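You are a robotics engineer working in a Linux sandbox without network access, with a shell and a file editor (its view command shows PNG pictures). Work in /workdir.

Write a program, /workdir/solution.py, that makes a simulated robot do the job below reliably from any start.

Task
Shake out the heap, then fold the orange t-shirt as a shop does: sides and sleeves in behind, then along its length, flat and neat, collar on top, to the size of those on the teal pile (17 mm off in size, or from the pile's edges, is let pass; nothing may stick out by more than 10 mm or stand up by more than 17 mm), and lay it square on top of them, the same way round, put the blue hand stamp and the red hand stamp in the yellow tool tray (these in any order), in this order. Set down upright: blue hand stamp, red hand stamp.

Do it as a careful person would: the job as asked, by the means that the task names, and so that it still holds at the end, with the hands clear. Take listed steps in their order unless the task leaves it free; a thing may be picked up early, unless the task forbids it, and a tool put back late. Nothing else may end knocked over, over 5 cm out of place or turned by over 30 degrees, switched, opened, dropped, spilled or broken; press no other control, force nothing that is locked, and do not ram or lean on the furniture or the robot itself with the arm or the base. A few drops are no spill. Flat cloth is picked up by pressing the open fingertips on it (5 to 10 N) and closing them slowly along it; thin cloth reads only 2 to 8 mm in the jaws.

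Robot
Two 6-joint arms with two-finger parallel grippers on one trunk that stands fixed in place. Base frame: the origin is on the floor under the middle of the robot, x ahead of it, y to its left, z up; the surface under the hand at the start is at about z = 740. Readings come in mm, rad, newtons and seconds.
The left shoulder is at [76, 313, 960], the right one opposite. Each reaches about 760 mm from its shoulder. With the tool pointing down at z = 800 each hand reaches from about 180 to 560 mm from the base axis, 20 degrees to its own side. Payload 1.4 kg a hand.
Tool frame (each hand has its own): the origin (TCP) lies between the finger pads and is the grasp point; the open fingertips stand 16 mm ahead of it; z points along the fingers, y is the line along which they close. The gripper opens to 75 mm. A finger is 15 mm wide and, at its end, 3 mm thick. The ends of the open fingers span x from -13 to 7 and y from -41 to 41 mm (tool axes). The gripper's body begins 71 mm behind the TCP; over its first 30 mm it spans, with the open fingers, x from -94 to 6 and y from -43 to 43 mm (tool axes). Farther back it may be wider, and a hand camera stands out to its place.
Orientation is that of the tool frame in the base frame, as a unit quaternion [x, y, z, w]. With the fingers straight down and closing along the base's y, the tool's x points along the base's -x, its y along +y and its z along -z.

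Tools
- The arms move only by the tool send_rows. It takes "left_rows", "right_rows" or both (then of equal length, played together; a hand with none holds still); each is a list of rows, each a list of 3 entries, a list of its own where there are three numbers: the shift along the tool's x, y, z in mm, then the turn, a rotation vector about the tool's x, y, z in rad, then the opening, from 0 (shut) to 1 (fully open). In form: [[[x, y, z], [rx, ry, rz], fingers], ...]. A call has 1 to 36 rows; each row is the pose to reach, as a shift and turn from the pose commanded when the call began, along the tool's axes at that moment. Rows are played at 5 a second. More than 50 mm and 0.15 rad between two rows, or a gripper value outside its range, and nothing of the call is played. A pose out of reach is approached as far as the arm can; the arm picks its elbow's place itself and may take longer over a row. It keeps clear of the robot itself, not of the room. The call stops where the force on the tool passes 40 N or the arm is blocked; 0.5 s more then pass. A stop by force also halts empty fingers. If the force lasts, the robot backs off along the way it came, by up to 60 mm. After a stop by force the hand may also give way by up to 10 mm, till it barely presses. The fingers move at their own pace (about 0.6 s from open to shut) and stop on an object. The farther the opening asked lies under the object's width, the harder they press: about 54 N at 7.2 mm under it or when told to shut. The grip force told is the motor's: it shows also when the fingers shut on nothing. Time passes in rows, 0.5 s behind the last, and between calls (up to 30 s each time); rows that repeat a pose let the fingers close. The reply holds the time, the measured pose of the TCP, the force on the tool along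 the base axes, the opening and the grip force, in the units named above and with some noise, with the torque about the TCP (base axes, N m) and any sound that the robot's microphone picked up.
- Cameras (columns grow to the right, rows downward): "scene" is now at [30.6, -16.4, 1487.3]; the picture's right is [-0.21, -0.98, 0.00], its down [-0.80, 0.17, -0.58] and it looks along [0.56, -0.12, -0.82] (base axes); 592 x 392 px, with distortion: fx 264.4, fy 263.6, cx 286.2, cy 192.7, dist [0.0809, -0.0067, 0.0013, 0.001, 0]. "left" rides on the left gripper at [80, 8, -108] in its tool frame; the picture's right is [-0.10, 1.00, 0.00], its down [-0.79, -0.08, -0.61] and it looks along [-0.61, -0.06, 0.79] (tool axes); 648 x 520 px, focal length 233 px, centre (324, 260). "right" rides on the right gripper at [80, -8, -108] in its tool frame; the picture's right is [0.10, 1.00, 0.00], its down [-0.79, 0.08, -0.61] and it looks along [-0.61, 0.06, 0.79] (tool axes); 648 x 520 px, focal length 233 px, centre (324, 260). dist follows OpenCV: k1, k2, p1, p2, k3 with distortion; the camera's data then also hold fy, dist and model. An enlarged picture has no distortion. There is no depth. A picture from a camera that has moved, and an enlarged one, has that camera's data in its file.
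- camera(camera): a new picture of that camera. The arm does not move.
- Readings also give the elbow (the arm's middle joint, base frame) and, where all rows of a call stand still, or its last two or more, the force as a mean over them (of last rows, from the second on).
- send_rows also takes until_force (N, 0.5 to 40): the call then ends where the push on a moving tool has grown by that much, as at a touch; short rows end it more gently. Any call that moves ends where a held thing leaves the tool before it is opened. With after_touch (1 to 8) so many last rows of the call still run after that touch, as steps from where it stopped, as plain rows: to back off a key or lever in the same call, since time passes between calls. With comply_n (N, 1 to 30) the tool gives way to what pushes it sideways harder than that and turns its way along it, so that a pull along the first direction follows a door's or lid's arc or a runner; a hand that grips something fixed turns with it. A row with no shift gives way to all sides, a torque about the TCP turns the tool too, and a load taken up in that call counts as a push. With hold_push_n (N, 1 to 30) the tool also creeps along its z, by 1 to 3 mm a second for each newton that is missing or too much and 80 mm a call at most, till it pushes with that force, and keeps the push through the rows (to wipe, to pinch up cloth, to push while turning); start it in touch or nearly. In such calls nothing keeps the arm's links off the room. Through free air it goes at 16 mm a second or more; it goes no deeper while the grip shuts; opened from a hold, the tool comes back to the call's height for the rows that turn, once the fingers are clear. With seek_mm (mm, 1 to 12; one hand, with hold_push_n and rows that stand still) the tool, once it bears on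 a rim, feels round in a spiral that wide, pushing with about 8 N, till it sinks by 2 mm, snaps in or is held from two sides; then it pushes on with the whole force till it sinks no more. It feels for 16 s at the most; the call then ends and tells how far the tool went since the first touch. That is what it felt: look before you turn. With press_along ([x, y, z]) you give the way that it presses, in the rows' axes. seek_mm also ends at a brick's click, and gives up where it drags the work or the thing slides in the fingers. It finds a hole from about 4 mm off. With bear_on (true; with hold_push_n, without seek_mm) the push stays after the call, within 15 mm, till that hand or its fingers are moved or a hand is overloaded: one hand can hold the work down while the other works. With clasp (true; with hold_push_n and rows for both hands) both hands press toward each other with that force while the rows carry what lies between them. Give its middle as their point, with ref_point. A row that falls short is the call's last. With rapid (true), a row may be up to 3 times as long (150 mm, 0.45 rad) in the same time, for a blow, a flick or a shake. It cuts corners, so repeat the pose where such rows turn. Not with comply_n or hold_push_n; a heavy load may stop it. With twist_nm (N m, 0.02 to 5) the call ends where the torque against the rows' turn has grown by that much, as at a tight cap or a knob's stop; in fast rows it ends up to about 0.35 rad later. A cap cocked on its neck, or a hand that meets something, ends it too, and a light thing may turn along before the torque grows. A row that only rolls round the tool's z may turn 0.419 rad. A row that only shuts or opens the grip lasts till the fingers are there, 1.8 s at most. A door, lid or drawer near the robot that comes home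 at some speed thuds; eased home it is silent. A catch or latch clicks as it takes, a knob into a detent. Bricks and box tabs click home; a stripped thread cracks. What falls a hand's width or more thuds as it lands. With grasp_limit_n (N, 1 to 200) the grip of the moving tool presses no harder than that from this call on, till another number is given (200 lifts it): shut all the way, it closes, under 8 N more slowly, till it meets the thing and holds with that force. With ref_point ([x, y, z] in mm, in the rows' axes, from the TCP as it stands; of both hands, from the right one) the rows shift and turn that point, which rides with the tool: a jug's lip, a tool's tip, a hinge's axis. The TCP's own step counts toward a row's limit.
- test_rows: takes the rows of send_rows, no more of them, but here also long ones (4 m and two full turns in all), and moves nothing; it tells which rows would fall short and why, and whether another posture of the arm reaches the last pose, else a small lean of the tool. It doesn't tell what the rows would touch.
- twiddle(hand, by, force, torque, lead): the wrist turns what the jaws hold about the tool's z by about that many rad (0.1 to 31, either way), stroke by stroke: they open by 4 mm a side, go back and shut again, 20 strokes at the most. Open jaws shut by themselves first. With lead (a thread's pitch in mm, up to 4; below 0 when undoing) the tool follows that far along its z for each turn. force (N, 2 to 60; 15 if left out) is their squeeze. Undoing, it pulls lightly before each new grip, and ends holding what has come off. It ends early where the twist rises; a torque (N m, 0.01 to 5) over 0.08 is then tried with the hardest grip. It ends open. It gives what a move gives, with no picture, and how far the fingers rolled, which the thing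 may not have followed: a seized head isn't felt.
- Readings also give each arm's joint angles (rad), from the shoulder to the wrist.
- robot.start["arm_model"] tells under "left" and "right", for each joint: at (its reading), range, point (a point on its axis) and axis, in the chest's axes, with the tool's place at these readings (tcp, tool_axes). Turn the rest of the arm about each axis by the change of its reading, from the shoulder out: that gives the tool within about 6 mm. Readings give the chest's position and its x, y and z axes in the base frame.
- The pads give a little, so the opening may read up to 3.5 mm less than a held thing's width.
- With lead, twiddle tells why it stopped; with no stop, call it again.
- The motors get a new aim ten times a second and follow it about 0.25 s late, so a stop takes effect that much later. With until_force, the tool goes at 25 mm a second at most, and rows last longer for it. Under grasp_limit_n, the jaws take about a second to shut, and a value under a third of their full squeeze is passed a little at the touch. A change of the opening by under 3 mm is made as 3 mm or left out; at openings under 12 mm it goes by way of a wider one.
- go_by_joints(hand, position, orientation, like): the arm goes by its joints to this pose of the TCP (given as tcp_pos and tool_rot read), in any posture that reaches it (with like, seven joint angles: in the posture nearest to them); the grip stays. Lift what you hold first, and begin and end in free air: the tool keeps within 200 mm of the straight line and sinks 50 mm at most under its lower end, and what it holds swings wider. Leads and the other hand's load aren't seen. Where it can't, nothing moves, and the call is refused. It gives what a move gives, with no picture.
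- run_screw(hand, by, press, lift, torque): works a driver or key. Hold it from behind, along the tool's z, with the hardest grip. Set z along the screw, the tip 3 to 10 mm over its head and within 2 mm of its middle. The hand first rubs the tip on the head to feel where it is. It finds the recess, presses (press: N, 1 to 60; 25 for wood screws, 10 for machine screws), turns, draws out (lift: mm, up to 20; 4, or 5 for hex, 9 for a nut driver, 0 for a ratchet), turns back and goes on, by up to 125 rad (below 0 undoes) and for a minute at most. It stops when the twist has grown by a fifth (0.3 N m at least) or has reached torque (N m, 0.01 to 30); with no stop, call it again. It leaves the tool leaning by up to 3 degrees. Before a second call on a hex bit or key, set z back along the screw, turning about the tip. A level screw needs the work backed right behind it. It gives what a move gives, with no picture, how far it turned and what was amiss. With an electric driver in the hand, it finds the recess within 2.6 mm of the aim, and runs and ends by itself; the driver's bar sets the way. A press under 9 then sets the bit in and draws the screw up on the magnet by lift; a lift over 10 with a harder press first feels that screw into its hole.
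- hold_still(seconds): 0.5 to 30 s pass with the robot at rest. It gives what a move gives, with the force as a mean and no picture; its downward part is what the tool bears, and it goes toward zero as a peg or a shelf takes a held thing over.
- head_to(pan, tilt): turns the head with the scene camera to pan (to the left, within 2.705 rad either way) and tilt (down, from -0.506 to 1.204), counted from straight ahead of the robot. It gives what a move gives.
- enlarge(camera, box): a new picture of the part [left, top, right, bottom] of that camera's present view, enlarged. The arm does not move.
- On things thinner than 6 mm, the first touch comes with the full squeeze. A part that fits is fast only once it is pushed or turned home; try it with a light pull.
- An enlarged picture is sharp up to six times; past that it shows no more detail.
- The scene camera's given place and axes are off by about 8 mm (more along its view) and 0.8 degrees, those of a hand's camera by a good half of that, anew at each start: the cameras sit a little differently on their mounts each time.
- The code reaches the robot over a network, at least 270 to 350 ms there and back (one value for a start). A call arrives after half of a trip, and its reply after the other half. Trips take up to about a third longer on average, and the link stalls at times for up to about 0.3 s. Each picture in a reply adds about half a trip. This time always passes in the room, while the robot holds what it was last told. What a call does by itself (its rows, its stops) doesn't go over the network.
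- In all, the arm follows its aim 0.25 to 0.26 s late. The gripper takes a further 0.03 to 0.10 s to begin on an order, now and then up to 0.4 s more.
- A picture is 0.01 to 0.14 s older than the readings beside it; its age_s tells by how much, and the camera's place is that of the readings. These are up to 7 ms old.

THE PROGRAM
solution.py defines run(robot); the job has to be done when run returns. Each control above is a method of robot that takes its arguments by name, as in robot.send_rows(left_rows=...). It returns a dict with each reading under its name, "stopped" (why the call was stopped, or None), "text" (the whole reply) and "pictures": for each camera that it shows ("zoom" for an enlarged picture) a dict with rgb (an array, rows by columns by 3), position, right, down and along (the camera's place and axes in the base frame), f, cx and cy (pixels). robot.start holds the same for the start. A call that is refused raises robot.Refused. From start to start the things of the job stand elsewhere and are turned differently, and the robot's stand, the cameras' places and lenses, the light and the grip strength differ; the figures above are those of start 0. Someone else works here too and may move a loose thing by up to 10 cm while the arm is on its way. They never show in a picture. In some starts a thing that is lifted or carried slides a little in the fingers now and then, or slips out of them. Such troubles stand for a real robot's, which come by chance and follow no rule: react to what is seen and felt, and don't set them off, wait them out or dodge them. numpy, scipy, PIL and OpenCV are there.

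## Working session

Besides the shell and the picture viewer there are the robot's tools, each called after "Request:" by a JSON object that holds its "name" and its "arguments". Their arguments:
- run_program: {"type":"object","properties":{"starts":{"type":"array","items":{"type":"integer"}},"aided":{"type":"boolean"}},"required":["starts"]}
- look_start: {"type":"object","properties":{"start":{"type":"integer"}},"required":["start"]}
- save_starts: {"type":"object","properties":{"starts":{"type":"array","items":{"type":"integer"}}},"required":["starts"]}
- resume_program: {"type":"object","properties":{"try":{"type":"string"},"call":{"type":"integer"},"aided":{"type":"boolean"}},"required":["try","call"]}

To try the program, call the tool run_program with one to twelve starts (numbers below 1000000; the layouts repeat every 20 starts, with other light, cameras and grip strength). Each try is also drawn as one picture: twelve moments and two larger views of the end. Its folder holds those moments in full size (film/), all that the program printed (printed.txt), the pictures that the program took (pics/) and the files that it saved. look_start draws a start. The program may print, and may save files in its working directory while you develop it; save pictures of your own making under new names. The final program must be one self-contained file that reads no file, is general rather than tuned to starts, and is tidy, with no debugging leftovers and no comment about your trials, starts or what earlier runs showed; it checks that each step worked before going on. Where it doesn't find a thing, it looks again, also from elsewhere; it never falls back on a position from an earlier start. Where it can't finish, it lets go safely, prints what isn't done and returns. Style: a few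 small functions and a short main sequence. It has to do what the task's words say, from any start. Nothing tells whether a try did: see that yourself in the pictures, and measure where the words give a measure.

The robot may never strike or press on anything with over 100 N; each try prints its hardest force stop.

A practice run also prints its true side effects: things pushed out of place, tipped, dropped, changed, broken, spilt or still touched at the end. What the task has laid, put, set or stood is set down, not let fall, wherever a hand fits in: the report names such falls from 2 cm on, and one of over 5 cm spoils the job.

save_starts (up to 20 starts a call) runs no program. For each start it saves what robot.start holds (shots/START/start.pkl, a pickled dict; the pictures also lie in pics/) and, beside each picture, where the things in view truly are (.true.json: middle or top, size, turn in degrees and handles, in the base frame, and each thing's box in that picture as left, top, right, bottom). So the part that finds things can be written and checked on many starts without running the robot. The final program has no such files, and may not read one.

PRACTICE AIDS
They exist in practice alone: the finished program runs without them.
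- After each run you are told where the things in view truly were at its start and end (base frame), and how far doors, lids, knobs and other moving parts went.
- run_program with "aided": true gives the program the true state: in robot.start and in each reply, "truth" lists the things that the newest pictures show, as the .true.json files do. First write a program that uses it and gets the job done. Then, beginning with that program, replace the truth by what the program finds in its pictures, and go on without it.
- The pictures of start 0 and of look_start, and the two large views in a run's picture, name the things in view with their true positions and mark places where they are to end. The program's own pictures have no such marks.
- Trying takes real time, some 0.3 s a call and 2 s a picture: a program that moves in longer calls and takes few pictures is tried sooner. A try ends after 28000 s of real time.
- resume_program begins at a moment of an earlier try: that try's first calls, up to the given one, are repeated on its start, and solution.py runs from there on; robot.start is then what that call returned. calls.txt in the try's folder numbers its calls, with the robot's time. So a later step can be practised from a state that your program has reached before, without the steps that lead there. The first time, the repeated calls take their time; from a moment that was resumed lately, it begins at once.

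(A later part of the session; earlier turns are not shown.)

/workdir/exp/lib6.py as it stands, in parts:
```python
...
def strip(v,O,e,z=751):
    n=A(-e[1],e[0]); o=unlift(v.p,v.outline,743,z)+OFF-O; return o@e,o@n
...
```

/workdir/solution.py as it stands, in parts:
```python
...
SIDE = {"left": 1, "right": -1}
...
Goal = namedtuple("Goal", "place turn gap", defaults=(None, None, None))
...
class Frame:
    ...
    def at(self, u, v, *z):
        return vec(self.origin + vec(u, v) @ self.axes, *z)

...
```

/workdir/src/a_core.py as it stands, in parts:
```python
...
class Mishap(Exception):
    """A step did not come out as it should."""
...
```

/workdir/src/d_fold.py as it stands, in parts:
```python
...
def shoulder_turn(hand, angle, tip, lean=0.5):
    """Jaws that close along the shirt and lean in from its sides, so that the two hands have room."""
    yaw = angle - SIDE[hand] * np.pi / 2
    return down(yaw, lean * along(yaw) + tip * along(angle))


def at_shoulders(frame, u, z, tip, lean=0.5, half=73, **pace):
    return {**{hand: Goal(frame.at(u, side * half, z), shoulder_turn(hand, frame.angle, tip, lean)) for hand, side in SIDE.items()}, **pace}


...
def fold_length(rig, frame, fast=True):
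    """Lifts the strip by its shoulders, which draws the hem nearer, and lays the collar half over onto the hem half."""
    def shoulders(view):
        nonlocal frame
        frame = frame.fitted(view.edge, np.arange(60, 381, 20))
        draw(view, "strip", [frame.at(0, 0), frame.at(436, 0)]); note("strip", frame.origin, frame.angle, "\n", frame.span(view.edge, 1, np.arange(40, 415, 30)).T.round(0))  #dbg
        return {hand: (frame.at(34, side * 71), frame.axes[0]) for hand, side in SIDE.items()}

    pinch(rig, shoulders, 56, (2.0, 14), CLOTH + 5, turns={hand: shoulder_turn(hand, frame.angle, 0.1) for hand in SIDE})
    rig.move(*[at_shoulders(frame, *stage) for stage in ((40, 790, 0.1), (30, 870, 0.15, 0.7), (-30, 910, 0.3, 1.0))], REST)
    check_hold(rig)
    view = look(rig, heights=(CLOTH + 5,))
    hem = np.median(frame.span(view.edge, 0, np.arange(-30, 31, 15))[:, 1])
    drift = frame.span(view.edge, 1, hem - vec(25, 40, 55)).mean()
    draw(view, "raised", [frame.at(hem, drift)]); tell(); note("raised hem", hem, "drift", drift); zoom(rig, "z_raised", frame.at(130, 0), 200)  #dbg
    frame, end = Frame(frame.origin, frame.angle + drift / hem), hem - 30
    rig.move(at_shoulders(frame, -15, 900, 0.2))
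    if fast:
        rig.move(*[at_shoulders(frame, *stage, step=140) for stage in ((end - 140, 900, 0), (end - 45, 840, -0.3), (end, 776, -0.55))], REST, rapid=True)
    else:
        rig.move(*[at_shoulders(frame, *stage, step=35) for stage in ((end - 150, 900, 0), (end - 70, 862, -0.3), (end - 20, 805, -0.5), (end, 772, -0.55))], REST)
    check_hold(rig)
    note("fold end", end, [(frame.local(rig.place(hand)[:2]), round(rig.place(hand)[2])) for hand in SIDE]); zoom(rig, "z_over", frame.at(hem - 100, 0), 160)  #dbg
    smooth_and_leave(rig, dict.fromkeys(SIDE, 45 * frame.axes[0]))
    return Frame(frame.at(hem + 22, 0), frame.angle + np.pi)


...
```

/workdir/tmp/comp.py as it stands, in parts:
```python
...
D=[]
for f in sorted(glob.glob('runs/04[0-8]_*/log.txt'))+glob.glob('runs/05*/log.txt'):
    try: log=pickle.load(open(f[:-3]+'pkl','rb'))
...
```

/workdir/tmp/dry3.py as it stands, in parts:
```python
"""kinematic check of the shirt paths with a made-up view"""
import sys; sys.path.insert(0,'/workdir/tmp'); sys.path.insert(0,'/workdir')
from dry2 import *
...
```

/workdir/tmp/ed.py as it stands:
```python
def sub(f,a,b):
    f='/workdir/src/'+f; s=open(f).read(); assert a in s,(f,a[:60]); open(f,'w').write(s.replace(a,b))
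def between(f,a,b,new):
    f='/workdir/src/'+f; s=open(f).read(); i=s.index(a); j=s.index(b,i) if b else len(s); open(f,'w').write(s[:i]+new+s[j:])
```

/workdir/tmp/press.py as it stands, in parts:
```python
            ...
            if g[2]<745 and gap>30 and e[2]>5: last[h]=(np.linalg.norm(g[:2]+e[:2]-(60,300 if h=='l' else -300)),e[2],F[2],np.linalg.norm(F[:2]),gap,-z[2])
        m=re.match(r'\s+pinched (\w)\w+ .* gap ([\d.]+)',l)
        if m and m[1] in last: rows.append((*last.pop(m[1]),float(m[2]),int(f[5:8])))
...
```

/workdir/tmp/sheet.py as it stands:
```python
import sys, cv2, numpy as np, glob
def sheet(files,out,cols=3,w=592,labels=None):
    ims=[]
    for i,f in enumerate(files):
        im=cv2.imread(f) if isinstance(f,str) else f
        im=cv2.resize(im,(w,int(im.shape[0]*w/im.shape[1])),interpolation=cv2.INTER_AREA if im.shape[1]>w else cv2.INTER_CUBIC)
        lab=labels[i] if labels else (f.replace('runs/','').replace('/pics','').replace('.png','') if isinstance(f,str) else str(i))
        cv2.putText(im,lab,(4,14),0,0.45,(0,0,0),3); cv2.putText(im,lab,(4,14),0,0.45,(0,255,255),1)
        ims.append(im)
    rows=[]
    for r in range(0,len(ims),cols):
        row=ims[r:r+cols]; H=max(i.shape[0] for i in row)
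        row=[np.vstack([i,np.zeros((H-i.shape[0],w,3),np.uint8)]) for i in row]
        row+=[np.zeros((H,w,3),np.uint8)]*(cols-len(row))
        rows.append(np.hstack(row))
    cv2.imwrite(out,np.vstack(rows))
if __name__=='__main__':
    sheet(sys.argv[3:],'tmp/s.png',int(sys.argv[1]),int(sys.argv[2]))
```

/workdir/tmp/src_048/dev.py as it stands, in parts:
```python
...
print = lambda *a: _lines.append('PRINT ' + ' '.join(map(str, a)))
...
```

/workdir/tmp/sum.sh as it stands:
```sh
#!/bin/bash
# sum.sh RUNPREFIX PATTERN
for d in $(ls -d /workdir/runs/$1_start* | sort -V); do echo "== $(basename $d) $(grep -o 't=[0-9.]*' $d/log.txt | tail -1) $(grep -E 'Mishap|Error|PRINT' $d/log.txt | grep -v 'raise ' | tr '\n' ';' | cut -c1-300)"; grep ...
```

```bash
cd /workdir && cat > /tmp/p.py <<'E'
import sys; sys.path.insert(0,'/workdir/tmp')
from ed import *
sub('d_fold.py','''def at_shoulders(frame, u, z, tip, lean=0.5, half=73, **pace):
    return {**{hand: Goal(frame.at(u, side * half, z), shoulder_turn(hand, frame.angle, tip, lean)) for hand, side in SIDE.items()}, **pace}''','''def at_shoulders(frame, u, z, tip, left_lean=0.5, **pace):
    return {"left": Goal(frame.at(u, 73, z), shoulder_turn("left", frame.angle, tip, left_lean)),
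            "right": Goal(frame.at(u, -73, z), shoulder_turn("right", frame.angle, tip)), **pace}''')
sub('d_fold.py','(-30, 910, 0.3, 1.0))','(-25, 910, 0.1, 1.0))')
sub('d_fold.py','at_shoulders(frame, -15, 900, 0.2)','at_shoulders(frame, -10, 900, 0.1)')
E
python3 /tmp/p.py; python3 build.py exp/e3.py; python3 tmp/dry3.py 2>&1 | sed 's/np.float64//; s/array//' | grep -v '\^'; python3 -m pyflakes solution.py 2>/dev/null | head
```

```text
=== start 0
=== start 4
call 53 2 rows; worst ((0.05), 2, 'left', 6, ([665., -44., 755.]))
call 54 4 rows; worst ((0.04), -3, 'left', 3, ([676., -61., 761.]))
=== start 5
call 96 14 rows; worst ((-0.11), 12, 'left', 21, ([388., 461., 805.]))
call 97 10 rows; worst ((-0.11), 12, 'left', 0, ([388., 461., 805.]))
```

Request:
{"name": "run_program", "arguments": {"starts": [29,32,35,38,19,20,21,22,23,24,26,13], "aided": true}}

```text
start 29: the program ran to its end; ended at 363 s after 159 calls; force stops 0; side effects: none; picture: runs/054_start29/film.png
truly, at the start (base frame, mm): orange t-shirt middle [334.0, -258.0, 772.0], its own corners (two of the hem, then the upper outer ends) [[330.0, -179.0, 741.0], [338.0, -251.0, 741.0], [236.0, -307.0, 741.0], [411.0, -203.0, 741.0]], the middle of its top edge [312.0, -342.0, 745.0], 21% lying open; blue hand stamp middle [523.0, 226.0, 771.0], turned -86.0 degrees; tray top [564.0, 343.0, 753.0], turned -86.0 degrees; red hand stamp middle [612.0, 233.0, 771.0], turned -86.0 degrees; folded teal t-shirt middle [313.0, 332.0, 780.0], turned -86.0 degrees; folded teal t-shirt middle [307.0, 337.0, 759.0], turned -89.0 degrees; shirt pile ware board middle [310.0, 335.0, 744.0], turned -87.0 degrees; yellow tool tray middle [564.0, 343.0, 764.0], turned -86.0 degrees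; class ware board middle [566.0, 310.0, 744.0], turned -86.0 degrees
truly, at the end (base frame, mm): orange t-shirt middle [307.0, 318.0, 803.0], its own corners (two of the hem, then the upper outer ends) [[391.0, 360.0, 798.0], [379.0, 292.0, 799.0], [308.0, 337.0, 796.0], [327.0, 384.0, 799.0]], the middle of its top edge [411.0, 335.0, 792.0], 28% lying open; blue hand stamp middle [529.0, 335.0, 775.0], turned -74.0 degrees; tray top [564.0, 343.0, 753.0], turned -86.0 degrees; red hand stamp middle [613.0, 233.0, 771.0], turned -85.0 degrees; folded teal t-shirt middle [313.0, 332.0, 780.0], turned -86.0 degrees; folded teal t-shirt middle [307.0, 337.0, 759.0], turned -89.0 degrees; shirt pile ware board middle [310.0, 335.0, 744.0], turned -87.0 degrees; yellow tool tray middle [564.0, 343.0, 764.0], turned -86.0 degrees; class ware board middle [566.0, 310.0, 744.0], turned -86.0 degrees

start 32: the program ran to its end; ended at 307 s after 136 calls; force stops 1, the hardest at 40 N; side effects: none; picture: runs/054_start32/film.png
truly, at the start (base frame, mm): orange t-shirt middle [334.0, -258.0, 772.0], its own corners (two of the hem, then the upper outer ends) [[330.0, -179.0, 741.0], [338.0, -251.0, 741.0], [236.0, -307.0, 741.0], [411.0, -203.0, 741.0]], the middle of its top edge [312.0, -342.0, 745.0], 21% lying open; blue hand stamp middle [522.0, 243.0, 771.0], turned -96.0 degrees; tray top [583.0, 351.0, 753.0], turned -96.0 degrees; red hand stamp middle [611.0, 234.0, 771.0], turned -96.0 degrees; folded teal t-shirt middle [324.0, 328.0, 780.0], turned -92.0 degrees; folded teal t-shirt middle [318.0, 334.0, 759.0], turned -94.0 degrees; shirt pile ware board middle [321.0, 331.0, 744.0], turned -93.0 degrees; yellow tool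 tray middle [583.0, 351.0, 764.0], turned -96.0 degrees; class ware board middle [580.0, 318.0, 744.0], turned -96.0 degrees
truly, at the end (base frame, mm): orange t-shirt middle [443.0, -31.0, 747.0], its own corners (two of the hem, then the upper outer ends) [[651.0, -2.0, 755.0], [670.0, -92.0, 747.0], [324.0, -6.0, 763.0], [311.0, 4.0, 750.0]], the middle of its top edge [249.0, -37.0, 742.0], 52% lying open; blue hand stamp middle [525.0, 377.0, 767.0], turned -133.0 degrees; tray top [583.0, 351.0, 753.0], turned -96.0 degrees; red hand stamp middle [583.0, 356.0, 775.0], turned -83.0 degrees; folded teal t-shirt middle [324.0, 328.0, 780.0], turned -92.0 degrees; folded teal t-shirt middle [318.0, 334.0, 759.0], turned -94.0 degrees; shirt pile ware board middle [321.0, 331.0, 744.0], turned -93.0 degrees; yellow tool tray middle [583.0, 351.0, 764.0], turned -96.0 degrees; class ware board middle [580.0, 318.0, 744.0], turned -96.0 degrees

start 35: the program ran to its end; ended at 420 s after 168 calls; force stops 1, the hardest at 40 N; side effects: none; picture: runs/054_start35/film.png
truly, at the start (base frame, mm): orange t-shirt middle [334.0, -258.0, 772.0], its own corners (two of the hem, then the upper outer ends) [[330.0, -179.0, 741.0], [338.0, -251.0, 741.0], [236.0, -307.0, 741.0], [411.0, -203.0, 741.0]], the middle of its top edge [312.0, -342.0, 745.0], 21% lying open; blue hand stamp middle [531.0, 266.0, 771.0], turned -112.0 degrees; tray top [621.0, 351.0, 753.0], turned -112.0 degrees; red hand stamp middle [614.0, 232.0, 771.0], turned -112.0 degrees; folded teal t-shirt middle [328.0, 289.0, 780.0], turned -88.0 degrees; folded teal t-shirt middle [322.0, 294.0, 759.0], turned -91.0 degrees; shirt pile ware board middle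 [325.0, 292.0, 744.0], turned -89.0 degrees
truly, at the end (base frame, mm): orange t-shirt middle [335.0, 287.0, 809.0], its own corners (two of the hem, then the upper outer ends) [[418.0, 287.0, 801.0], [426.0, 236.0, 797.0], [338.0, 284.0, 796.0], [351.0, 329.0, 800.0]], the middle of its top edge [418.0, 289.0, 805.0], 22% lying open; blue hand stamp middle [598.0, 364.0, 775.0], turned -102.0 degrees; tray top [621.0, 351.0, 753.0], turned -112.0 degrees; red hand stamp middle [615.0, 232.0, 771.0], turned -112.0 degrees; folded teal t-shirt middle [328.0, 289.0, 780.0], turned -88.0 degrees; folded teal t-shirt middle [322.0, 294.0, 759.0], turned -91.0 degrees; shirt pile ware board middle [325.0, 292.0, 744.0], turned -89.0 degrees; yellow tool tray middle [621.0, 351.0, 764.0], turned -112.0 degrees; class ware board middle [608.0, 321.0, 744.0], turned -112.0 degrees

start 38: the program ran to its end; ended at 253 s after 123 calls; force stops 0; side effects: none; picture: runs/054_start38/film.png
truly, at the start (base frame, mm): orange t-shirt middle [334.0, -258.0, 772.0], its own corners (two of the hem, then the upper outer ends) [[330.0, -179.0, 741.0], [338.0, -251.0, 741.0], [236.0, -307.0, 741.0], [411.0, -203.0, 741.0]], the middle of its top edge [312.0, -342.0, 745.0], 21% lying open; blue hand stamp middle [531.0, 231.0, 771.0], turned -87.0 degrees; tray top [576.0, 347.0, 753.0], turned -87.0 degrees; red hand stamp middle [621.0, 235.0, 771.0], turned -87.0 degrees; folded teal t-shirt middle [324.0, 314.0, 780.0], turned -87.0 degrees; folded teal t-shirt middle [318.0, 319.0, 759.0], turned -89.0 degrees; shirt pile ware board middle [321.0, 317.0, 744.0], turned -88.0 degrees; yellow tool tray middle [576.0, 347.0, 764.0], turned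 -87.0 degrees; class ware board middle [577.0, 314.0, 744.0], turned -87.0 degrees
truly, at the end (base frame, mm): orange t-shirt middle [452.0, -50.0, 748.0], its own corners (two of the hem, then the upper outer ends) [[629.0, 122.0, 753.0], [684.0, -96.0, 747.0], [339.0, -33.0, 774.0], [335.0, -38.0, 751.0]], the middle of its top edge [258.0, -80.0, 743.0], 56% lying open; blue hand stamp middle [530.0, 336.0, 779.0], turned -74.0 degrees; tray top [576.0, 347.0, 753.0], turned -87.0 degrees; red hand stamp middle [569.0, 341.0, 775.0], turned -77.0 degrees; folded teal t-shirt middle [324.0, 314.0, 780.0], turned -87.0 degrees; folded teal t-shirt middle [318.0, 319.0, 759.0], turned -89.0 degrees; shirt pile ware board middle [321.0, 317.0, 744.0], turned -88.0 degrees; yellow tool tray middle [576.0, 347.0, 764.0], turned -87.0 degrees; class ware board middle [577.0, 314.0, 744.0], turned -87.0 degrees

start 19: the program ran to its end; ended at 776 s after 319 calls; force stops 1, the hardest at 40 N; side effects: none; picture: runs/054_start19/film.png
truly, at the start (base frame, mm): orange t-shirt middle [334.0, -258.0, 772.0], its own corners (two of the hem, then the upper outer ends) [[330.0, -179.0, 741.0], [338.0, -251.0, 741.0], [236.0, -307.0, 741.0], [411.0, -203.0, 741.0]], the middle of its top edge [312.0, -342.0, 745.0], 21% lying open; blue hand stamp middle [532.0, 223.0, 771.0], turned -95.0 degrees; tray top [591.0, 332.0, 753.0], turned -95.0 degrees; red hand stamp middle [622.0, 216.0, 771.0], turned -95.0 degrees; folded teal t-shirt middle [319.0, 343.0, 780.0], turned -96.0 degrees; folded teal t-shirt middle [313.0, 349.0, 759.0], turned -99.0 degrees; shirt pile ware board middle [316.0, 346.0, 744.0], turned -98.0 degrees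; yellow tool tray middle [591.0, 332.0, 764.0], turned -95.0 degrees; class ware board middle [588.0, 299.0, 744.0], turned -95.0 degrees
truly, at the end (base frame, mm): orange t-shirt middle [450.0, -51.0, 747.0], its own corners (two of the hem, then the upper outer ends) [[645.0, 83.0, 746.0], [653.0, -25.0, 761.0], [347.0, -67.0, 760.0], [372.0, -110.0, 747.0]], the middle of its top edge [262.0, -104.0, 745.0], 53% lying open; blue hand stamp middle [557.0, 332.0, 767.0], turned -68.0 degrees; tray top [591.0, 338.0, 753.0], turned -94.0 degrees; red hand stamp middle [608.0, 352.0, 775.0], turned -80.0 degrees; folded teal t-shirt middle [319.0, 343.0, 780.0], turned -96.0 degrees; folded teal t-shirt middle [313.0, 349.0, 759.0], turned -99.0 degrees; shirt pile ware board middle [316.0, 346.0, 744.0], turned -98.0 degrees; yellow tool tray middle [591.0, 338.0, 764.0], turned -94.0 degrees; class ware board middle [588.0, 299.0, 744.0], turned -95.0 degrees

start 20: the program ran to its end; ended at 448 s after 201 calls; force stops 1, the hardest at 40 N; side effects: none; picture: runs/054_start20/film.png
truly, at the start (base frame, mm): orange t-shirt middle [316.0, -252.0, 772.0], its own corners (two of the hem, then the upper outer ends) [[320.0, -331.0, 741.0], [311.0, -259.0, 741.0], [414.0, -203.0, 741.0], [239.0, -307.0, 741.0]], the middle of its top edge [338.0, -168.0, 745.0], 20% lying open; blue hand stamp middle [534.0, 236.0, 771.0], turned -99.0 degrees; tray top [601.0, 341.0, 753.0], turned -99.0 degrees; red hand stamp middle [623.0, 223.0, 771.0], turned -99.0 degrees; folded teal t-shirt middle [311.0, 330.0, 780.0], turned -91.0 degrees; folded teal t-shirt middle [305.0, 336.0, 759.0], turned -93.0 degrees; shirt pile ware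 board middle [308.0, 333.0, 744.0], turned -92.0 degrees; class ware board middle [596.0, 308.0, 744.0], turned -99.0 degrees; yellow tool tray middle [601.0, 341.0, 764.0], turned -99.0 degrees
truly, at the end (base frame, mm): orange t-shirt middle [356.0, 335.0, 801.0], its own corners (two of the hem, then the upper outer ends) [[423.0, 367.0, 797.0], [422.0, 257.0, 789.0], [358.0, 364.0, 805.0], [401.0, 294.0, 809.0]], the middle of its top edge [440.0, 306.0, 748.0], 27% lying open; blue hand stamp middle [569.0, 349.0, 775.0], turned -76.0 degrees; tray top [592.0, 339.0, 753.0], turned -99.0 degrees; red hand stamp middle [535.0, 322.0, 767.0], turned -91.0 degrees; folded teal t-shirt middle [312.0, 331.0, 780.0], turned -91.0 degrees; folded teal t-shirt middle [305.0, 336.0, 759.0], turned -93.0 degrees; shirt pile ware board middle [308.0, 333.0, 744.0], turned -92.0 degrees; yellow tool tray middle [592.0, 339.0, 764.0], turned -99.0 degrees; class ware board middle [596.0, 308.0, 744.0], turned -99.0 degrees

start 21: the program ran to its end; ended at 327 s after 157 calls; force stops 0; side effects: te tray was pushed out of place; picture: runs/054_start21/film.png
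truly, at the start (base frame, mm): orange t-shirt middle [316.0, -252.0, 772.0], its own corners (two of the hem, then the upper outer ends) [[320.0, -331.0, 741.0], [311.0, -259.0, 741.0], [414.0, -203.0, 741.0], [239.0, -307.0, 741.0]], the middle of its top edge [338.0, -168.0, 745.0], 20% lying open; blue hand stamp middle [525.0, 250.0, 771.0], turned -90.0 degrees; tray top [575.0, 363.0, 753.0], turned -90.0 degrees; red hand stamp middle [615.0, 250.0, 771.0], turned -90.0 degrees; folded teal t-shirt middle [318.0, 314.0, 780.0], turned -88.0 degrees; folded teal t-shirt middle [311.0, 320.0, 759.0], turned -91.0 degrees; shirt pile ware board middle [315.0, 317.0, 744.0], turned -89.0 degrees; yellow tool tray middle [575.0, 363.0, 764.0], turned -90.0 degrees; class ware board middle [575.0, 330.0, 744.0], turned -90.0 degrees
truly, at the end (base frame, mm): orange t-shirt middle [439.0, -40.0, 749.0], its own corners (two of the hem, then the upper outer ends) [[652.0, 55.0, 746.0], [661.0, -111.0, 752.0], [342.0, -44.0, 760.0], [355.0, -90.0, 747.0]], the middle of its top edge [249.0, -68.0, 743.0], 52% lying open; blue hand stamp middle [541.0, 347.0, 771.0], turned -75.0 degrees; tray top [544.0, 433.0, 753.0], turned -82.0 degrees; red hand stamp middle [508.0, 419.0, 775.0], turned -79.0 degrees; folded teal t-shirt middle [318.0, 314.0, 780.0], turned -88.0 degrees; folded teal t-shirt middle [312.0, 320.0, 759.0], turned -91.0 degrees; shirt pile ware board middle [315.0, 317.0, 744.0], turned -89.0 degrees; yellow tool tray middle [544.0, 433.0, 764.0], turned -82.0 degrees; class ware board middle [575.0, 330.0, 744.0], turned -90.0 degrees

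start 22: the program ran to its end; ended at 396 s after 178 calls; force stops 0; side effects: none; picture: runs/054_start22/film.png
truly, at the start (base frame, mm): orange t-shirt middle [316.0, -252.0, 772.0], its own corners (two of the hem, then the upper outer ends) [[320.0, -331.0, 741.0], [311.0, -259.0, 741.0], [414.0, -203.0, 741.0], [239.0, -307.0, 741.0]], the middle of its top edge [338.0, -168.0, 745.0], 20% lying open; blue hand stamp middle [523.0, 226.0, 771.0], turned -94.0 degrees; tray top [580.0, 335.0, 753.0], turned -94.0 degrees; red hand stamp middle [613.0, 220.0, 771.0], turned -94.0 degrees; folded teal t-shirt middle [323.0, 344.0, 780.0], turned -95.0 degrees; folded teal t-shirt middle [317.0, 351.0, 759.0], turned -97.0 degrees; shirt pile ware board middle [320.0, 348.0, 744.0], turned -96.0 degrees; yellow tool tray middle [580.0, 335.0, 764.0], turned -94.0 degrees
truly, at the end (base frame, mm): orange t-shirt middle [316.0, 343.0, 807.0], its own corners (two of the hem, then the upper outer ends) [[406.0, 377.0, 798.0], [377.0, 306.0, 800.0], [361.0, 333.0, 801.0], [322.0, 305.0, 813.0]], the middle of its top edge [419.0, 355.0, 792.0], 27% lying open; blue hand stamp middle [521.0, 329.0, 767.0], turned -57.0 degrees; tray top [581.0, 335.0, 753.0], turned -94.0 degrees; red hand stamp middle [566.0, 345.0, 775.0], turned -84.0 degrees; folded teal t-shirt middle [323.0, 344.0, 780.0], turned -95.0 degrees; folded teal t-shirt middle [317.0, 351.0, 759.0], turned -97.0 degrees; shirt pile ware board middle [320.0, 348.0, 744.0], turned -96.0 degrees; yellow tool tray middle [581.0, 335.0, 764.0], turned -94.0 degrees; class ware board middle [578.0, 302.0, 744.0], turned -94.0 degrees

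start 23: the program ran to its end; ended at 332 s after 169 calls; force stops 0; side effects: none; picture: runs/054_start23/film.png
truly, at the start (base frame, mm): orange t-shirt middle [316.0, -252.0, 772.0], its own corners (two of the hem, then the upper outer ends) [[320.0, -331.0, 741.0], [311.0, -259.0, 741.0], [414.0, -203.0, 741.0], [239.0, -307.0, 741.0]], the middle of its top edge [338.0, -168.0, 745.0], 20% lying open; blue hand stamp middle [531.0, 246.0, 771.0], turned -89.0 degrees; tray top [580.0, 360.0, 753.0], turned -89.0 degrees; red hand stamp middle [621.0, 247.0, 771.0], turned -89.0 degrees; folded teal t-shirt middle [325.0, 346.0, 780.0], turned -94.0 degrees; folded teal t-shirt middle [320.0, 352.0, 759.0], turned -97.0 degrees; shirt pile ware board middle [323.0, 349.0, 744.0], turned -95.0 degrees; yellow tool tray middle [580.0, 360.0, 764.0], turned -89.0 degrees; class ware board middle [580.0, 327.0, 744.0], turned -89.0 degrees
truly, at the end (base frame, mm): orange t-shirt middle [453.0, -37.0, 743.0], its own corners (two of the hem, then the upper outer ends) [[691.0, -171.0, 742.0], [656.0, 141.0, 750.0], [312.0, 187.0, 749.0], [371.0, -290.0, 747.0]], the middle of its top edge [253.0, -59.0, 742.0], 99% lying open; blue hand stamp middle [549.0, 356.0, 820.0], turned -75.0 degrees; tray top [580.0, 360.0, 753.0], turned -89.0 degrees; red hand stamp middle [549.0, 359.0, 775.0], turned -76.0 degrees; folded teal t-shirt middle [325.0, 346.0, 780.0], turned -94.0 degrees; folded teal t-shirt middle [320.0, 352.0, 759.0], turned -97.0 degrees; shirt pile ware board middle [323.0, 349.0, 744.0], turned -95.0 degrees; yellow tool tray middle [580.0, 360.0, 764.0], turned -89.0 degrees; class ware board middle [580.0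, 327.0, 744.0], turned -89.0 degrees

start 24: the program ran to its end; ended at 647 s after 312 calls; force stops 0; side effects: none; picture: runs/054_start24/film.png
truly, at the start (base frame, mm): orange t-shirt middle [316.0, -252.0, 772.0], its own corners (two of the hem, then the upper outer ends) [[320.0, -331.0, 741.0], [311.0, -259.0, 741.0], [414.0, -203.0, 741.0], [239.0, -307.0, 741.0]], the middle of its top edge [338.0, -168.0, 745.0], 20% lying open; blue hand stamp middle [533.0, 258.0, 771.0], turned -105.0 degrees; tray top [610.0, 355.0, 753.0], turned -105.0 degrees; red hand stamp middle [620.0, 235.0, 771.0], turned -105.0 degrees; folded teal t-shirt middle [316.0, 239.0, 780.0], turned -86.0 degrees; folded teal t-shirt middle [310.0, 244.0, 759.0], turned -89.0 degrees; shirt pile ware board middle [313.0, 242.0, 744.0], turned -87.0 degrees
truly, at the end (base frame, mm): orange t-shirt middle [452.0, -125.0, 743.0], its own corners (two of the hem, then the upper outer ends) [[699.0, -227.0, 742.0], [628.0, 67.0, 749.0], [298.0, 83.0, 750.0], [395.0, -381.0, 742.0]], the middle of its top edge [254.0, -169.0, 742.0], 99% lying open; blue hand stamp middle [583.0, 358.0, 779.0], turned -93.0 degrees; tray top [606.0, 355.0, 753.0], turned -105.0 degrees; red hand stamp middle [548.0, 365.0, 775.0], turned -92.0 degrees; folded teal t-shirt middle [323.0, 279.0, 780.0], turned -96.0 degrees; folded teal t-shirt middle [319.0, 292.0, 759.0], turned -97.0 degrees; shirt pile ware board middle [309.0, 236.0, 744.0], turned -88.0 degrees; yellow tool tray middle [606.0, 355.0, 764.0], turned -105.0 degrees; class ware board middle [602.0, 323.0, 744.0], turned -105.0 degrees

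start 26: the program ran to its end; ended at 363 s after 170 calls; force stops 0; side effects: none; picture: runs/054_start26/film.png
truly, at the start (base frame, mm): orange t-shirt middle [316.0, -252.0, 772.0], its own corners (two of the hem, then the upper outer ends) [[320.0, -331.0, 741.0], [311.0, -259.0, 741.0], [414.0, -203.0, 741.0], [239.0, -307.0, 741.0]], the middle of its top edge [338.0, -168.0, 745.0], 20% lying open; blue hand stamp middle [531.0, 225.0, 771.0], turned -95.0 degrees; tray top [590.0, 333.0, 753.0], turned -95.0 degrees; red hand stamp middle [621.0, 218.0, 771.0], turned -95.0 degrees; folded teal t-shirt middle [323.0, 333.0, 780.0], turned -83.0 degrees; folded teal t-shirt middle [316.0, 338.0, 759.0], turned -86.0 degrees; shirt pile ware board middle [320.0, 336.0, 744.0], turned -84.0 degrees; yellow tool tray middle [590.0, 333.0, 764.0], turned -95.0 degrees
truly, at the end (base frame, mm): orange t-shirt middle [318.0, 333.0, 802.0], its own corners (two of the hem, then the upper outer ends) [[398.0, 404.0, 798.0], [425.0, 273.0, 798.0], [360.0, 340.0, 795.0], [346.0, 306.0, 809.0]], the middle of its top edge [422.0, 349.0, 796.0], 29% lying open; blue hand stamp middle [582.0, 336.0, 767.0], turned -92.0 degrees; tray top [583.0, 333.0, 753.0], turned -95.0 degrees; red hand stamp middle [519.0, 344.0, 775.0], turned -76.0 degrees; folded teal t-shirt middle [324.0, 334.0, 780.0], turned -83.0 degrees; folded teal t-shirt middle [317.0, 338.0, 759.0], turned -85.0 degrees; shirt pile ware board middle [320.0, 336.0, 744.0], turned -84.0 degrees; yellow tool tray middle [583.0, 333.0, 764.0], turned -95.0 degrees; class ware board middle [588.0, 300.0, 744.0], turned -95.0 degrees

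start 13: the program ran to its end; ended at 311 s after 154 calls; force stops 0; side effects: none; picture: runs/054_start13/film.png
truly, at the start (base frame, mm): orange t-shirt middle [316.0, -252.0, 772.0], its own corners (two of the hem, then the upper outer ends) [[320.0, -331.0, 741.0], [311.0, -259.0, 741.0], [414.0, -203.0, 741.0], [239.0, -307.0, 741.0]], the middle of its top edge [338.0, -168.0, 745.0], 20% lying open; blue hand stamp middle [525.0, 250.0, 771.0], turned -90.0 degrees; tray top [575.0, 363.0, 753.0], turned -90.0 degrees; red hand stamp middle [615.0, 250.0, 771.0], turned -90.0 degrees; folded teal t-shirt middle [322.0, 321.0, 780.0], turned -80.0 degrees; folded teal t-shirt middle [315.0, 325.0, 759.0], turned -83.0 degrees; shirt pile ware board middle [319.0, 323.0, 744.0], turned -82.0 degrees; yellow tool tray middle [575.0, 363.0, 764.0], turned -90.0 degrees
truly, at the end (base frame, mm): orange t-shirt middle [454.0, -50.0, 744.0], its own corners (two of the hem, then the upper outer ends) [[699.0, -176.0, 748.0], [652.0, 135.0, 747.0], [307.0, 170.0, 747.0], [398.0, -293.0, 748.0]], the middle of its top edge [255.0, -81.0, 742.0], 99% lying open; blue hand stamp middle [547.0, 358.0, 775.0], turned -77.0 degrees; tray top [575.0, 363.0, 753.0], turned -90.0 degrees; red hand stamp middle [614.0, 248.0, 771.0], turned -89.0 degrees; folded teal t-shirt middle [322.0, 321.0, 780.0], turned -80.0 degrees; folded teal t-shirt middle [315.0, 325.0, 759.0], turned -83.0 degrees; shirt pile ware board middle [319.0, 323.0, 744.0], turned -82.0 degrees; yellow tool tray middle [575.0, 363.0, 764.0], turned -90.0 degrees; class ware board middle [575.0, 330.0, 744.0], turned -90.0 degrees
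```

```bash
cd /workdir; bash tmp/sum.sh 054 'VARIANT|hem score|stitch|flat|raised' 520
```

```text
== 054_start13 t=311.3 PRINT Mishap in open_up: the cloth lies out of reach;PRINT Mishap in open_up: the cloth lies out of reach;PRINT Mishap in open_up: the cloth lies out of reach;PRINT Mishap in open_up: the cloth lies out of reach;PRINT Mishap in open_up: the cloth lies out of reach;PRINT Mishap in open_up: the cloth 
 VARIANT fast True across False 13| hem score 0.891 [560 58.5] [557 -222]| hem score 0.875 [447.5 69 ] [546.5 -193.5]| hem score 0.764 [486.5 57 ] [569 -214.5]| hem score 1.000 [575 46.5] [575 -241.5]| stitch [-9 -9]| hem score 1.000 [575 42] [570.5 -244.5]| flat [244.1 -80.9] 0.15 width 322.04 length 418.33 sleeves 247.57 -235.61 area 148873.50|

== 054_start19 t=776.3 PRINT Mishap in pinch: the left hand did not get hold of the cloth;PRINT Mishap in pinch: the left hand did not get hold of the cloth;PRINT Mishap in pinch: the left hand did not get hold of the cloth;PRINT Mishap in open_up: the cloth could not be pinched up;PRINT Mishap in pinch: the left hand did
 VARIANT fast False across True 19| hem score 1.000 [519.5 33 ] [501.5 -253.5]| hem score 1.000 [513.5 42 ] [489.5 -247.5]| stitch [-9 -9]| hem score 1.000 [515 40.5] [483.5 -247.5]| flat [247.5 -103.2] 0.21 width 312.05 length 428.29 sleeves 228.04 -207.22 area 138012.75| hem score 1.000 [581 16.5] [558.5 -270 ]| hem score 1.000 [563 39] [537.5 -256.5]| stitch [-9 -10]| hem score 1.000 [554 33] [542 -258]| hem score 1.000 [554 37.5] [543.5 -255 ]| hem score 1.000 [554 33] [540.5 -255 ]| flat [245 -96.1] 0.20 width

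== 054_start20 t=447.6 PRINT Mishap in pinch: the left hand did not get hold of the cloth;PRINT Mishap in pinch: a move was cut short (stopped in row 7 (left hand): the held thing left the tool; the commanded pose is now the measured one);PRINT Mishap in pinch: a move was cut short (stopped in row 2 (left hand): the force
 VARIANT fast False across False 0| hem score 0.972 [564.5 58.5] [570.5 -226.5]| hem score 1.000 [518 19.5] [483.5 -276 ]| stitch [-10 -11]| hem score 1.000 [524 10.5] [474.5 -265.5]| hem score 1.000 [528.5 28.5] [471.5 -265.5]| flat [244.8 -41.1] 0.07 width 324.83 length 425.62 sleeves 243.76 -250.07 area 153189.00| raised hem 275.94 drift -8.29|

== 054_start21 t=326.8 PRINT Mishap in pinch: the right hand did not get hold of the cloth;PRINT Mishap in pinch: the right hand did not get hold of the cloth;PRINT Mishap in pinch: the right hand did not get hold of the cloth;PRINT Mishap Mishap('the cloth could not be pinched up') "solution.py", line 800, in fold_corner
 VARIANT fast False across True 1| hem score 1.000 [543.5 46.5] [549.5 -241.5]| hem score 1.000 [528.5 31.5] [509 -253.5]| stitch [-10 -11]| hem score 1.000 [530 34.5] [506 -250.5]| flat [237.7 -72 ] 0.16 width 319.34 length 419.55 sleeves 239.03 -220.66 area 144587.25|

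== 054_start22 t=395.9 
 VARIANT fast True across True 2| hem score 1.000 [555.5 64.5] [567.5 -223.5]| hem score 1.000 [537.5 37.5] [513.5 -264 ]| stitch [-10 -11]| hem score 1.000 [537.5 27 ] [513.5 -252 ]| flat [219.3 -48 ] 0.08 width 322.06 length 424.03 sleeves 247.87 -248.18 area 149274.00| raised hem 282.50 drift -22.03|

== 054_start23 t=331.7 PRINT Mishap in open_up: the cloth lies out of reach;PRINT Mishap in open_up: the cloth lies out of reach;PRINT Mishap in open_up: the cloth lies out of reach;PRINT Mishap in open_up: the cloth lies out of reach;PRINT Mishap in open_up: the cloth lies out of reach;PRINT Mishap in open_up: the cloth 
 VARIANT fast False across True 3| hem score 0.918 [552.5 75 ] [572 -208.5]| hem score 0.888 [450.5 84 ] [557 -181.5]| hem score 0.883 [447.5 88.5] [557 -172.5]| hem score 1.000 [570.5 61.5] [575 -235.5]| stitch [-11 -11]| hem score 1.000 [570.5 58.5] [569 -237]| flat [239 -69.4] 0.12 width 320.73 length 421.55 sleeves 247.07 -248.75 area 153002.25|

== 054_start24 t=646.9 PRINT Mishap in pinch: the left hand did not get hold of the cloth;PRINT Mishap in open_up: the cloth lies out of reach;PRINT Mishap in open_up: the cloth lies out of reach;PRINT Mishap in open_up: the cloth lies out of reach;PRINT Mishap in open_up: the cloth lies out of reach;PRINT Mishap in open_
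 VARIANT fast False across True 4| hem score 0.818 [440 28.5] [570.5 -226.5]| hem score 0.864 [437 42] [557 -222]| hem score 0.768 [500 16.5] [582.5 -253.5]| hem score 1.000 [579.5 0 ] [575 -288]| stitch [-9 -9]| hem score 1.000 [579.5 4.5] [566 -292.5]| flat [231.6 -167.1] 0.22 width 321.33 length 418.87 sleeves 246.84 -223.74 area 147564.00|

== 054_start26 t=363.1 PRINT Mishap in pinch: a move was cut short (out of reach);
 VARIANT fast True across True 6| hem score 1.000 [561.5 46.5] [557 -247.5]| hem score 1.000 [563 60] [546.5 -240 ]| stitch [-8 -10]| hem score 1.000 [561.5 55.5] [552.5 -238.5]| flat [247.2 -28.9] 0.02 width 321.12 length 429.59 sleeves 247.10 -249.67 area 149231.25| raised hem 281.81 drift -14.86|

== 054_start29 t=362.8 PRINT Mishap the hand did not close on the red stamp;
 VARIANT fast True across True 9| hem score 1.000 [543.5 51 ] [536 -244.5]| stitch [-10 -11]| hem score 1.000 [542 46.5] [536 -241.5]| flat [224.7 -73.8] 0.14 width 325.94 length 436.51 sleeves 206.45 -225.40 area 147665.25| flat [225.3 -65.6] 0.12 width 324.93 length 432.72 sleeves 206.85 -235.03 area 148191.75| raised hem 277.24 drift -4.78|

== 054_start32 t=306.9 PRINT Mishap in pinch: a move was cut short (stopped in row 8 (left hand): the force on the tool passed its limit at 40 N (the readings are from after the stop); the commanded pose is now the measured one);PRINT Mishap in pinch: the left hand did not get hold of the cloth;PRINT Mishap in pinch: the 
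 VARIANT fast True across True 12| hem score 1.000 [540.5 34.5] [510.5 -262.5]| stitch [-9 -10]| hem score 1.000 [540.5 33 ] [516.5 -252 ]| flat [234.4 -38 ] 0.07 width 322.86 length 426.07 sleeves 203.64 -246.28 area 146695.50| flat [236.8 -39.9] 0.07 width 323.88 length 423.45 sleeves 201.19 -248.90 area 148290.75|

== 054_start35 t=419.5 PRINT Mishap in pinch: the left hand did not get hold of the cloth;PRINT Mishap in pinch: a move was cut short (stopped in row 2 (left hand): the force on the tool passed its limit at 40 N (the readings are from after the stop); the commanded pose is now the measured one);PRINT Mishap in pinch: the 
 VARIANT fast True across False 15| hem score 1.000 [564.5 -9 ] [539 -289.5]| stitch [-10 -10]| hem score 1.000 [564.5 3 ] [546.5 -280.5]| flat [235.6 -98.1] 0.17 width 323.42 length 424.00 sleeves 205.19 -224.76 area 144915.75| flat [235.1 -87.5] 0.14 width 323.50 length 418.51 sleeves 204.52 -246.03 area 146832.75| raised hem 294.10 drift -14.57|

== 054_start38 t=252.7 PRINT Mishap Mishap('a move was cut short (stopped in row 7 (left hand): the held thing left the tool; the commanded pose is now the measured one)') ^^^^^^^^^^^^^^^^^^^^^^^^^^^^^^^^^^^^^^;<run_path>.Mishap: a move was cut short (stopped in row 7 (left hand): the held thing left the tool; the command
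 VARIANT fast False across False 18| hem score 1.000 [543.5 15 ] [516.5 -271.5]| stitch [-11 -12]| hem score 1.000 [543.5 19.5] [519.5 -259.5]| flat [257.8 -71.3] 0.13 width 321.50 length 419.15 sleeves 200.75 -246.48 area 150160.50| flat [258.5 -74.3] 0.14 width 322.35 length 418.78 sleeves 201.35 -244.15 area 148052.25|
```

```bash
cd /workdir && cat > tmp/ev.py <<'E'
"""ev.py RUNPREFIX [starts]: one-line event story of each try"""
import sys,glob,re
for d in sorted(glob.glob(f'/workdir/runs/{sys.argv[1]}_start*'),key=lambda d:int(d.split('start')[-1])):
    if sys.argv[2:] and d.split('start')[-1] not in sys.argv[2:]: continue
    out=[]; n=0; t=0
    for l in open(d+'/log.txt'):
        m=re.match(r'\[(\d+)\|\d+\].* t=([\d.]+)',l)
        if m: n,t=int(m[1]),float(m[2]); continue
        s=l.strip()
        m=re.match(r'pinched (\w)\w+ .* gap ([\d.]+)',s)
        if m: e=f'{m[1]}{float(m[2]):.1f}'
        elif s.startswith('PRINT'): e=f'[{n}]!'+re.sub(r'Mishap( in \w+:)?|the |a move was cut short |hand did not get hold of cloth|\(the readings.*|; .*','',s[6:].replace('did not get hold of the cloth','miss')).strip()[:58]
        elif re.match(r'(flat|sleeve|corner|strip|raised|pack|land|final|tray|stitch|VARIANT)\b',s): e=(f'{s.split()[0].upper()}@{n}' if not s.startswith('VAR') else s[8:])
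        elif s.startswith('hem score'): e='hem'+s.split()[2][:4]
        elif 'Error' in s: e=s[:100]
        else: continue
        if not out or out[-1][0]!=e: out.append([e,1])
        else: out[-1][1]+=1
    print('==',d.split('/')[-1],t,' '.join(e+(f'x{c}' if c>1 else '') for e,c in out))
E
python3 tmp/ev.py 054 | cut -c1-1100
```

```text
== 054_start13 311.3 fast True across False 13 l2.0 r2.0 hem0.89 r3.2 hem0.87 [45]!cloth lies out of reach [47]!cloth lies out of reach [49]!cloth lies out of reach [51]!cloth lies out of reach [53]!cloth lies out of reach [55]!cloth lies out of reach [57]!cloth lies out of reach [59]!cloth lies out of reach [61]!cloth lies out of reach [63]!cloth lies out of reach [65]!shirt does not come open l2.6 r2.4 hem0.76 r2.4 hem1.00 STITCH@102 hem1.00 l2.2 r2.0 FLAT@120 [120]!shirt does not lie flat on its face [122]!UnboundLocalError("cannot access local variable 'frame' wh UnboundLocalError: cannot access local variable 'frame' where it is not associated with a value TRAY@124 [137]!hand did not close on red stamp TRAY@138
== 054_start19 776.3 fast False across True 19 l0.0 [18]!left hand miss l0.0 [24]!left hand miss l0.0 [32]!left hand miss [33]!cloth could not be pinched up l0.0 [43]!left hand miss l0.0 [49]!left hand miss l0.0 [57]!left hand miss [58]!cloth could not be pinched up l0.0 [66]!left hand miss l0.0 [74]!left hand miss l1.3 r2.7 hem1.00 l1.7 r2.1 hem1.00 STITCH@116 hem1.00 l1.7 r2.1 FLAT@135 [135]!shirt does not lie flat on its face l2.3 r2.7 hem1.00 l0.0 [168]!left hand miss l0.0 [174]!left hand miss l1.3 r2.7 hem1.00 STITCH@195 hem1.00 l0.0 [205]!left hand miss hem1.00 l0.0 [212]!left hand miss hem1.00 l2.1 r4.0 FLAT@228 l3.6 SLEEVE@236 r3.4 SLEEVE@244 CORNER@246x2 r2.9 STRIP@258 l0.0 [263]!left hand miss STRIP@264 l0.0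 [268]!left hand miss STRIP@269 [273]!(stopped in row 9 (left hand): force on tool passed its li [274]!('cloth could not be pinched up') _length TRAY@276 TRAY@302
== 054_start20 447.6 fast False across False 0 l2.7 r3.0 hem0.97 l3.0 r3.4 hem1.00 STITCH@52 hem1.00 l1.1 [62]!left hand miss hem1.00 l2.3 r2.3 FLAT@78 l1.9 SLEEVE@86 r2.3 SLEEVE@94 CORNER@96 [107]!(stopped in row 7 (left hand): held thing left tool [113]!(stopped in row 2 (left hand): force on tool passed its li l1.9 CORNER@121 STRIP@121 l2.3 r4.6 RAISED@130 PACK@136 l8.7 r9.1 LAND:@149 [152]!('shirt does not lie as expected') 0, 201, 20)).T.round(0) TRAY@155 TRAY@180
== 054_start21 326.8 fast False across True 1 l2.8 r2.2 hem1.00 l2.2 r1.6 hem1.00 STITCH@49 hem1.00 l1.9 r2.2 FLAT@68 l2.2 SLEEVE@76 r3.1 SLEEVE@86 CORNER@88x2 r0.0 [100]!right hand miss r0.0 [105]!right hand miss r0.0 [110]!right hand miss [111]!('cloth could not be pinched up') "solution.py", line 800, TRAY@113 TRAY@139
== 054_start22 395.9 fast True across True 2 l1.8 r2.2 hem1.00 l2.2 r3.2 hem1.00 STITCH@48 hem1.00 l2.2 r2.0 FLAT@69 l2.2 SLEEVE@77 r2.5 SLEEVE@85 CORNER@87x2 r3.0 STRIP@99 l3.0 r6.2 RAISED@107 PACK@113 l7.0 r7.2 LAND:@126 FINAL@128 TRAY@128 TRAY@155
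== 054_start23 331.7 fast False across True 3 l2.1 r1.7 hem0.91 r1.9 hem0.88 [43]!cloth lies out of reach [45]!cloth lies out of reach [47]!cloth lies out of reach [49]!cloth lies out of reach [51]!cloth lies out of reach [53]!cloth lies out of reach [55]!cloth lies out of reach [57]!cloth lies out of reach [59]!cloth lies out of reach [61]!cloth lies out of reach [63]!shirt does not come open l2.9 r2.9 hem0.88 r2.5 hem1.00 STITCH@100 hem1.00 l2.1 r2.9 FLAT@121 [121]!shirt does not lie flat on its face [123]!UnboundLocalError("cannot access local variable 'frame' wh UnboundLocalError: cannot access local variable 'frame' where it is not associated with a value TRAY@125 TRAY@149
== 054_start24 646.9 fast False across True 4 l1.1 [18]!left hand miss l1.9 r2.3 hem0.81 r2.7 hem0.86 [55]!cloth lies out of reach [57]!cloth lies out of reach [59]!cloth lies out of reach [61]!cloth lies out of reach [63]!cloth lies out of reach [65]!cloth lies out of reach [67]!cloth lies out of reach [69]!cloth lies out of reach [71]!cloth lies out of reach [73]!cloth lies out of reach [75]!shirt does not come open l0.0 [87]!left hand miss l0.0 [98]!left hand miss l0.0 [105]!left hand miss [106]!cloth could not be pinched up l0.0 [117]!left hand miss l0.0 [128]!left hand miss l0.0 [135]!left hand miss [136]!cloth could not be pinched up l0.0 [143]!left hand miss l0.0 [154]!left hand miss l0.0 [161]!left hand miss [162]!cloth could not be pinched up l0.0 [169]!left hand miss l0.0 [180]!left hand miss l0.0 [187]!left hand miss [188]!cloth could not be pinched up l0.0 [195]!left hand miss l0.0 [206]!left hand miss l2.3 r2.3 hem0.76 r2.7 hem1.00 STITCH@245 hem1.00 l2.3 r3.0 FLAT@265 [265]!shirt does not lie flat on its face [267]!UnboundLocalError("cannot access local variable 'frame'
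== 054_start26 363.1 fast True across True 6 l2.0 r2.0 hem1.00 [36]!(out of reach) l1.7 r2.1 hem1.00 STITCH@52 hem1.00 l2.0 r2.3 FLAT@71 l1.7 SLEEVE@79 r2.3 SLEEVE@87 CORNER@89x2 STRIP@89 l4.2 r4.0 RAISED@100 PACK@106 l6.9 r4.4 LAND:@119 FINAL@121 TRAY@121 TRAY@148
== 054_start29 362.8 fast True across True 9 l1.4 r2.9 hem1.00 STITCH@29 hem1.00 l2.3 r2.0 FLAT@50 FLAT@54 l3.2 SLEEVE@62 r2.3 SLEEVE@70 CORNER@72 l2.0 CORNER@82 r3.5 STRIP@94 l4.1 r2.9 RAISED@102 PACK@108 l7.5 r7.8 LAND:@121 FINAL@123 TRAY@123 [141]!hand did not close on red stamp TRAY@142
== 054_start32 306.9 fast True across True 12 l1.6 r2.4 hem1.00 STITCH@27 hem1.00 l2.0 r2.2 FLAT@46 FLAT@50 l3.4 SLEEVE@58 r2.8 SLEEVE@66 CORNER@68 l2.2 CORNER@79 STRIP@79 [85]!(stopped in row 8 (left hand): force on tool passed its li STRIP@86 l0.0 [90]!left hand miss STRIP@91 l0.0 [95]!left hand miss [96]!('cloth could not be pinched up') _length TRAY@98 TRAY@121
== 054_start35 419.5 fast True across False 15 l1.2 [18]!left hand miss [24]!(stopped in row 2 (left hand): force on tool passed its li l1.4 r2.4 hem1.00 STITCH@41 hem1.00 l2.2 r2.4 FLAT@59 FLAT@63 l3.4 SLEEVE@71 r2.4 SLEEVE@79 CORNER@81 l2.2 CORNER@93 STRIP@93 l2.2 r0.0 [101]!right hand miss STRIP@102 l2.4 r2.2 RAISED@109 PACK@115 l4.3 r7.2 LAND:@128 [130]!('shirt does not lie as expected') 0, 201, 20)).T.round(0) TRAY@133 [147]!hand did not close on red stamp TRAY@148
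== 054_start38 252.7 fast False across False 18 l2.1 r2.8 hem1.00 STITCH@27 hem1.00 l2.3 r2.3 FLAT@48 FLAT@52 l3.0 SLEEVE@60 r3.0 SLEEVE@68 CORNER@70 l1.6 [82]!('(stopped in row 7 (left hand): held thing left tool TRAY@84 TRAY@107
```

```bash
cd /workdir && f=""; for s in 29 22 26 35 20; do R=runs/054_start$s; f="$f $R/*z_strip.png $R/*z_raised.png $R/*z_pack.png $R/*land.png $R/*z_final.png"; echo $s $(grep -o 'top [0-9]*' $R/log.txt | tr -d 'top ' | tail -9| tr '\n' ' '); done; python3 tmp/sheet.py 5 380 $f
```

```text
29 776 772 773 771 934 791 1019 838 830
22 761 767 771 767 927 787 1017 847 832
26 772 762 766 772 927 791 1018 836 827
35 781 778 783 781 922 800 1043 864 844
20 770 767 767 766 927 789 1025 847 834[ WARN:0@0.087] global loadsave.cpp:275 findDecoder imread_('runs/054_start35/*z_final.png'): can't open/read file: check file path/integrity
Traceback (most recent call last):
  File "/workdir/tmp/sheet.py", line 18, in <module>
    sheet(sys.argv[3:],'tmp/s.png',int(sys.argv[1]),int(sys.argv[2]))
    ~~~~~^^^^^^^^^^^^^^^^^^^^^^^^^^^^^^^^^^^^^^^^^^^^^^^^^^^^^^^^^^^^
  File "/workdir/tmp/sheet.py", line 6, in sheet
    im=cv2.resize(im,(w,int(im.shape[0]*w/im.shape[1])),interpolation=cv2.INTER_AREA if im.shape[1]>w else cv2.INTER_CUBIC)
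                            ^^^^^^^^
AttributeError: 'NoneType' object has no attribute 'shape'
```

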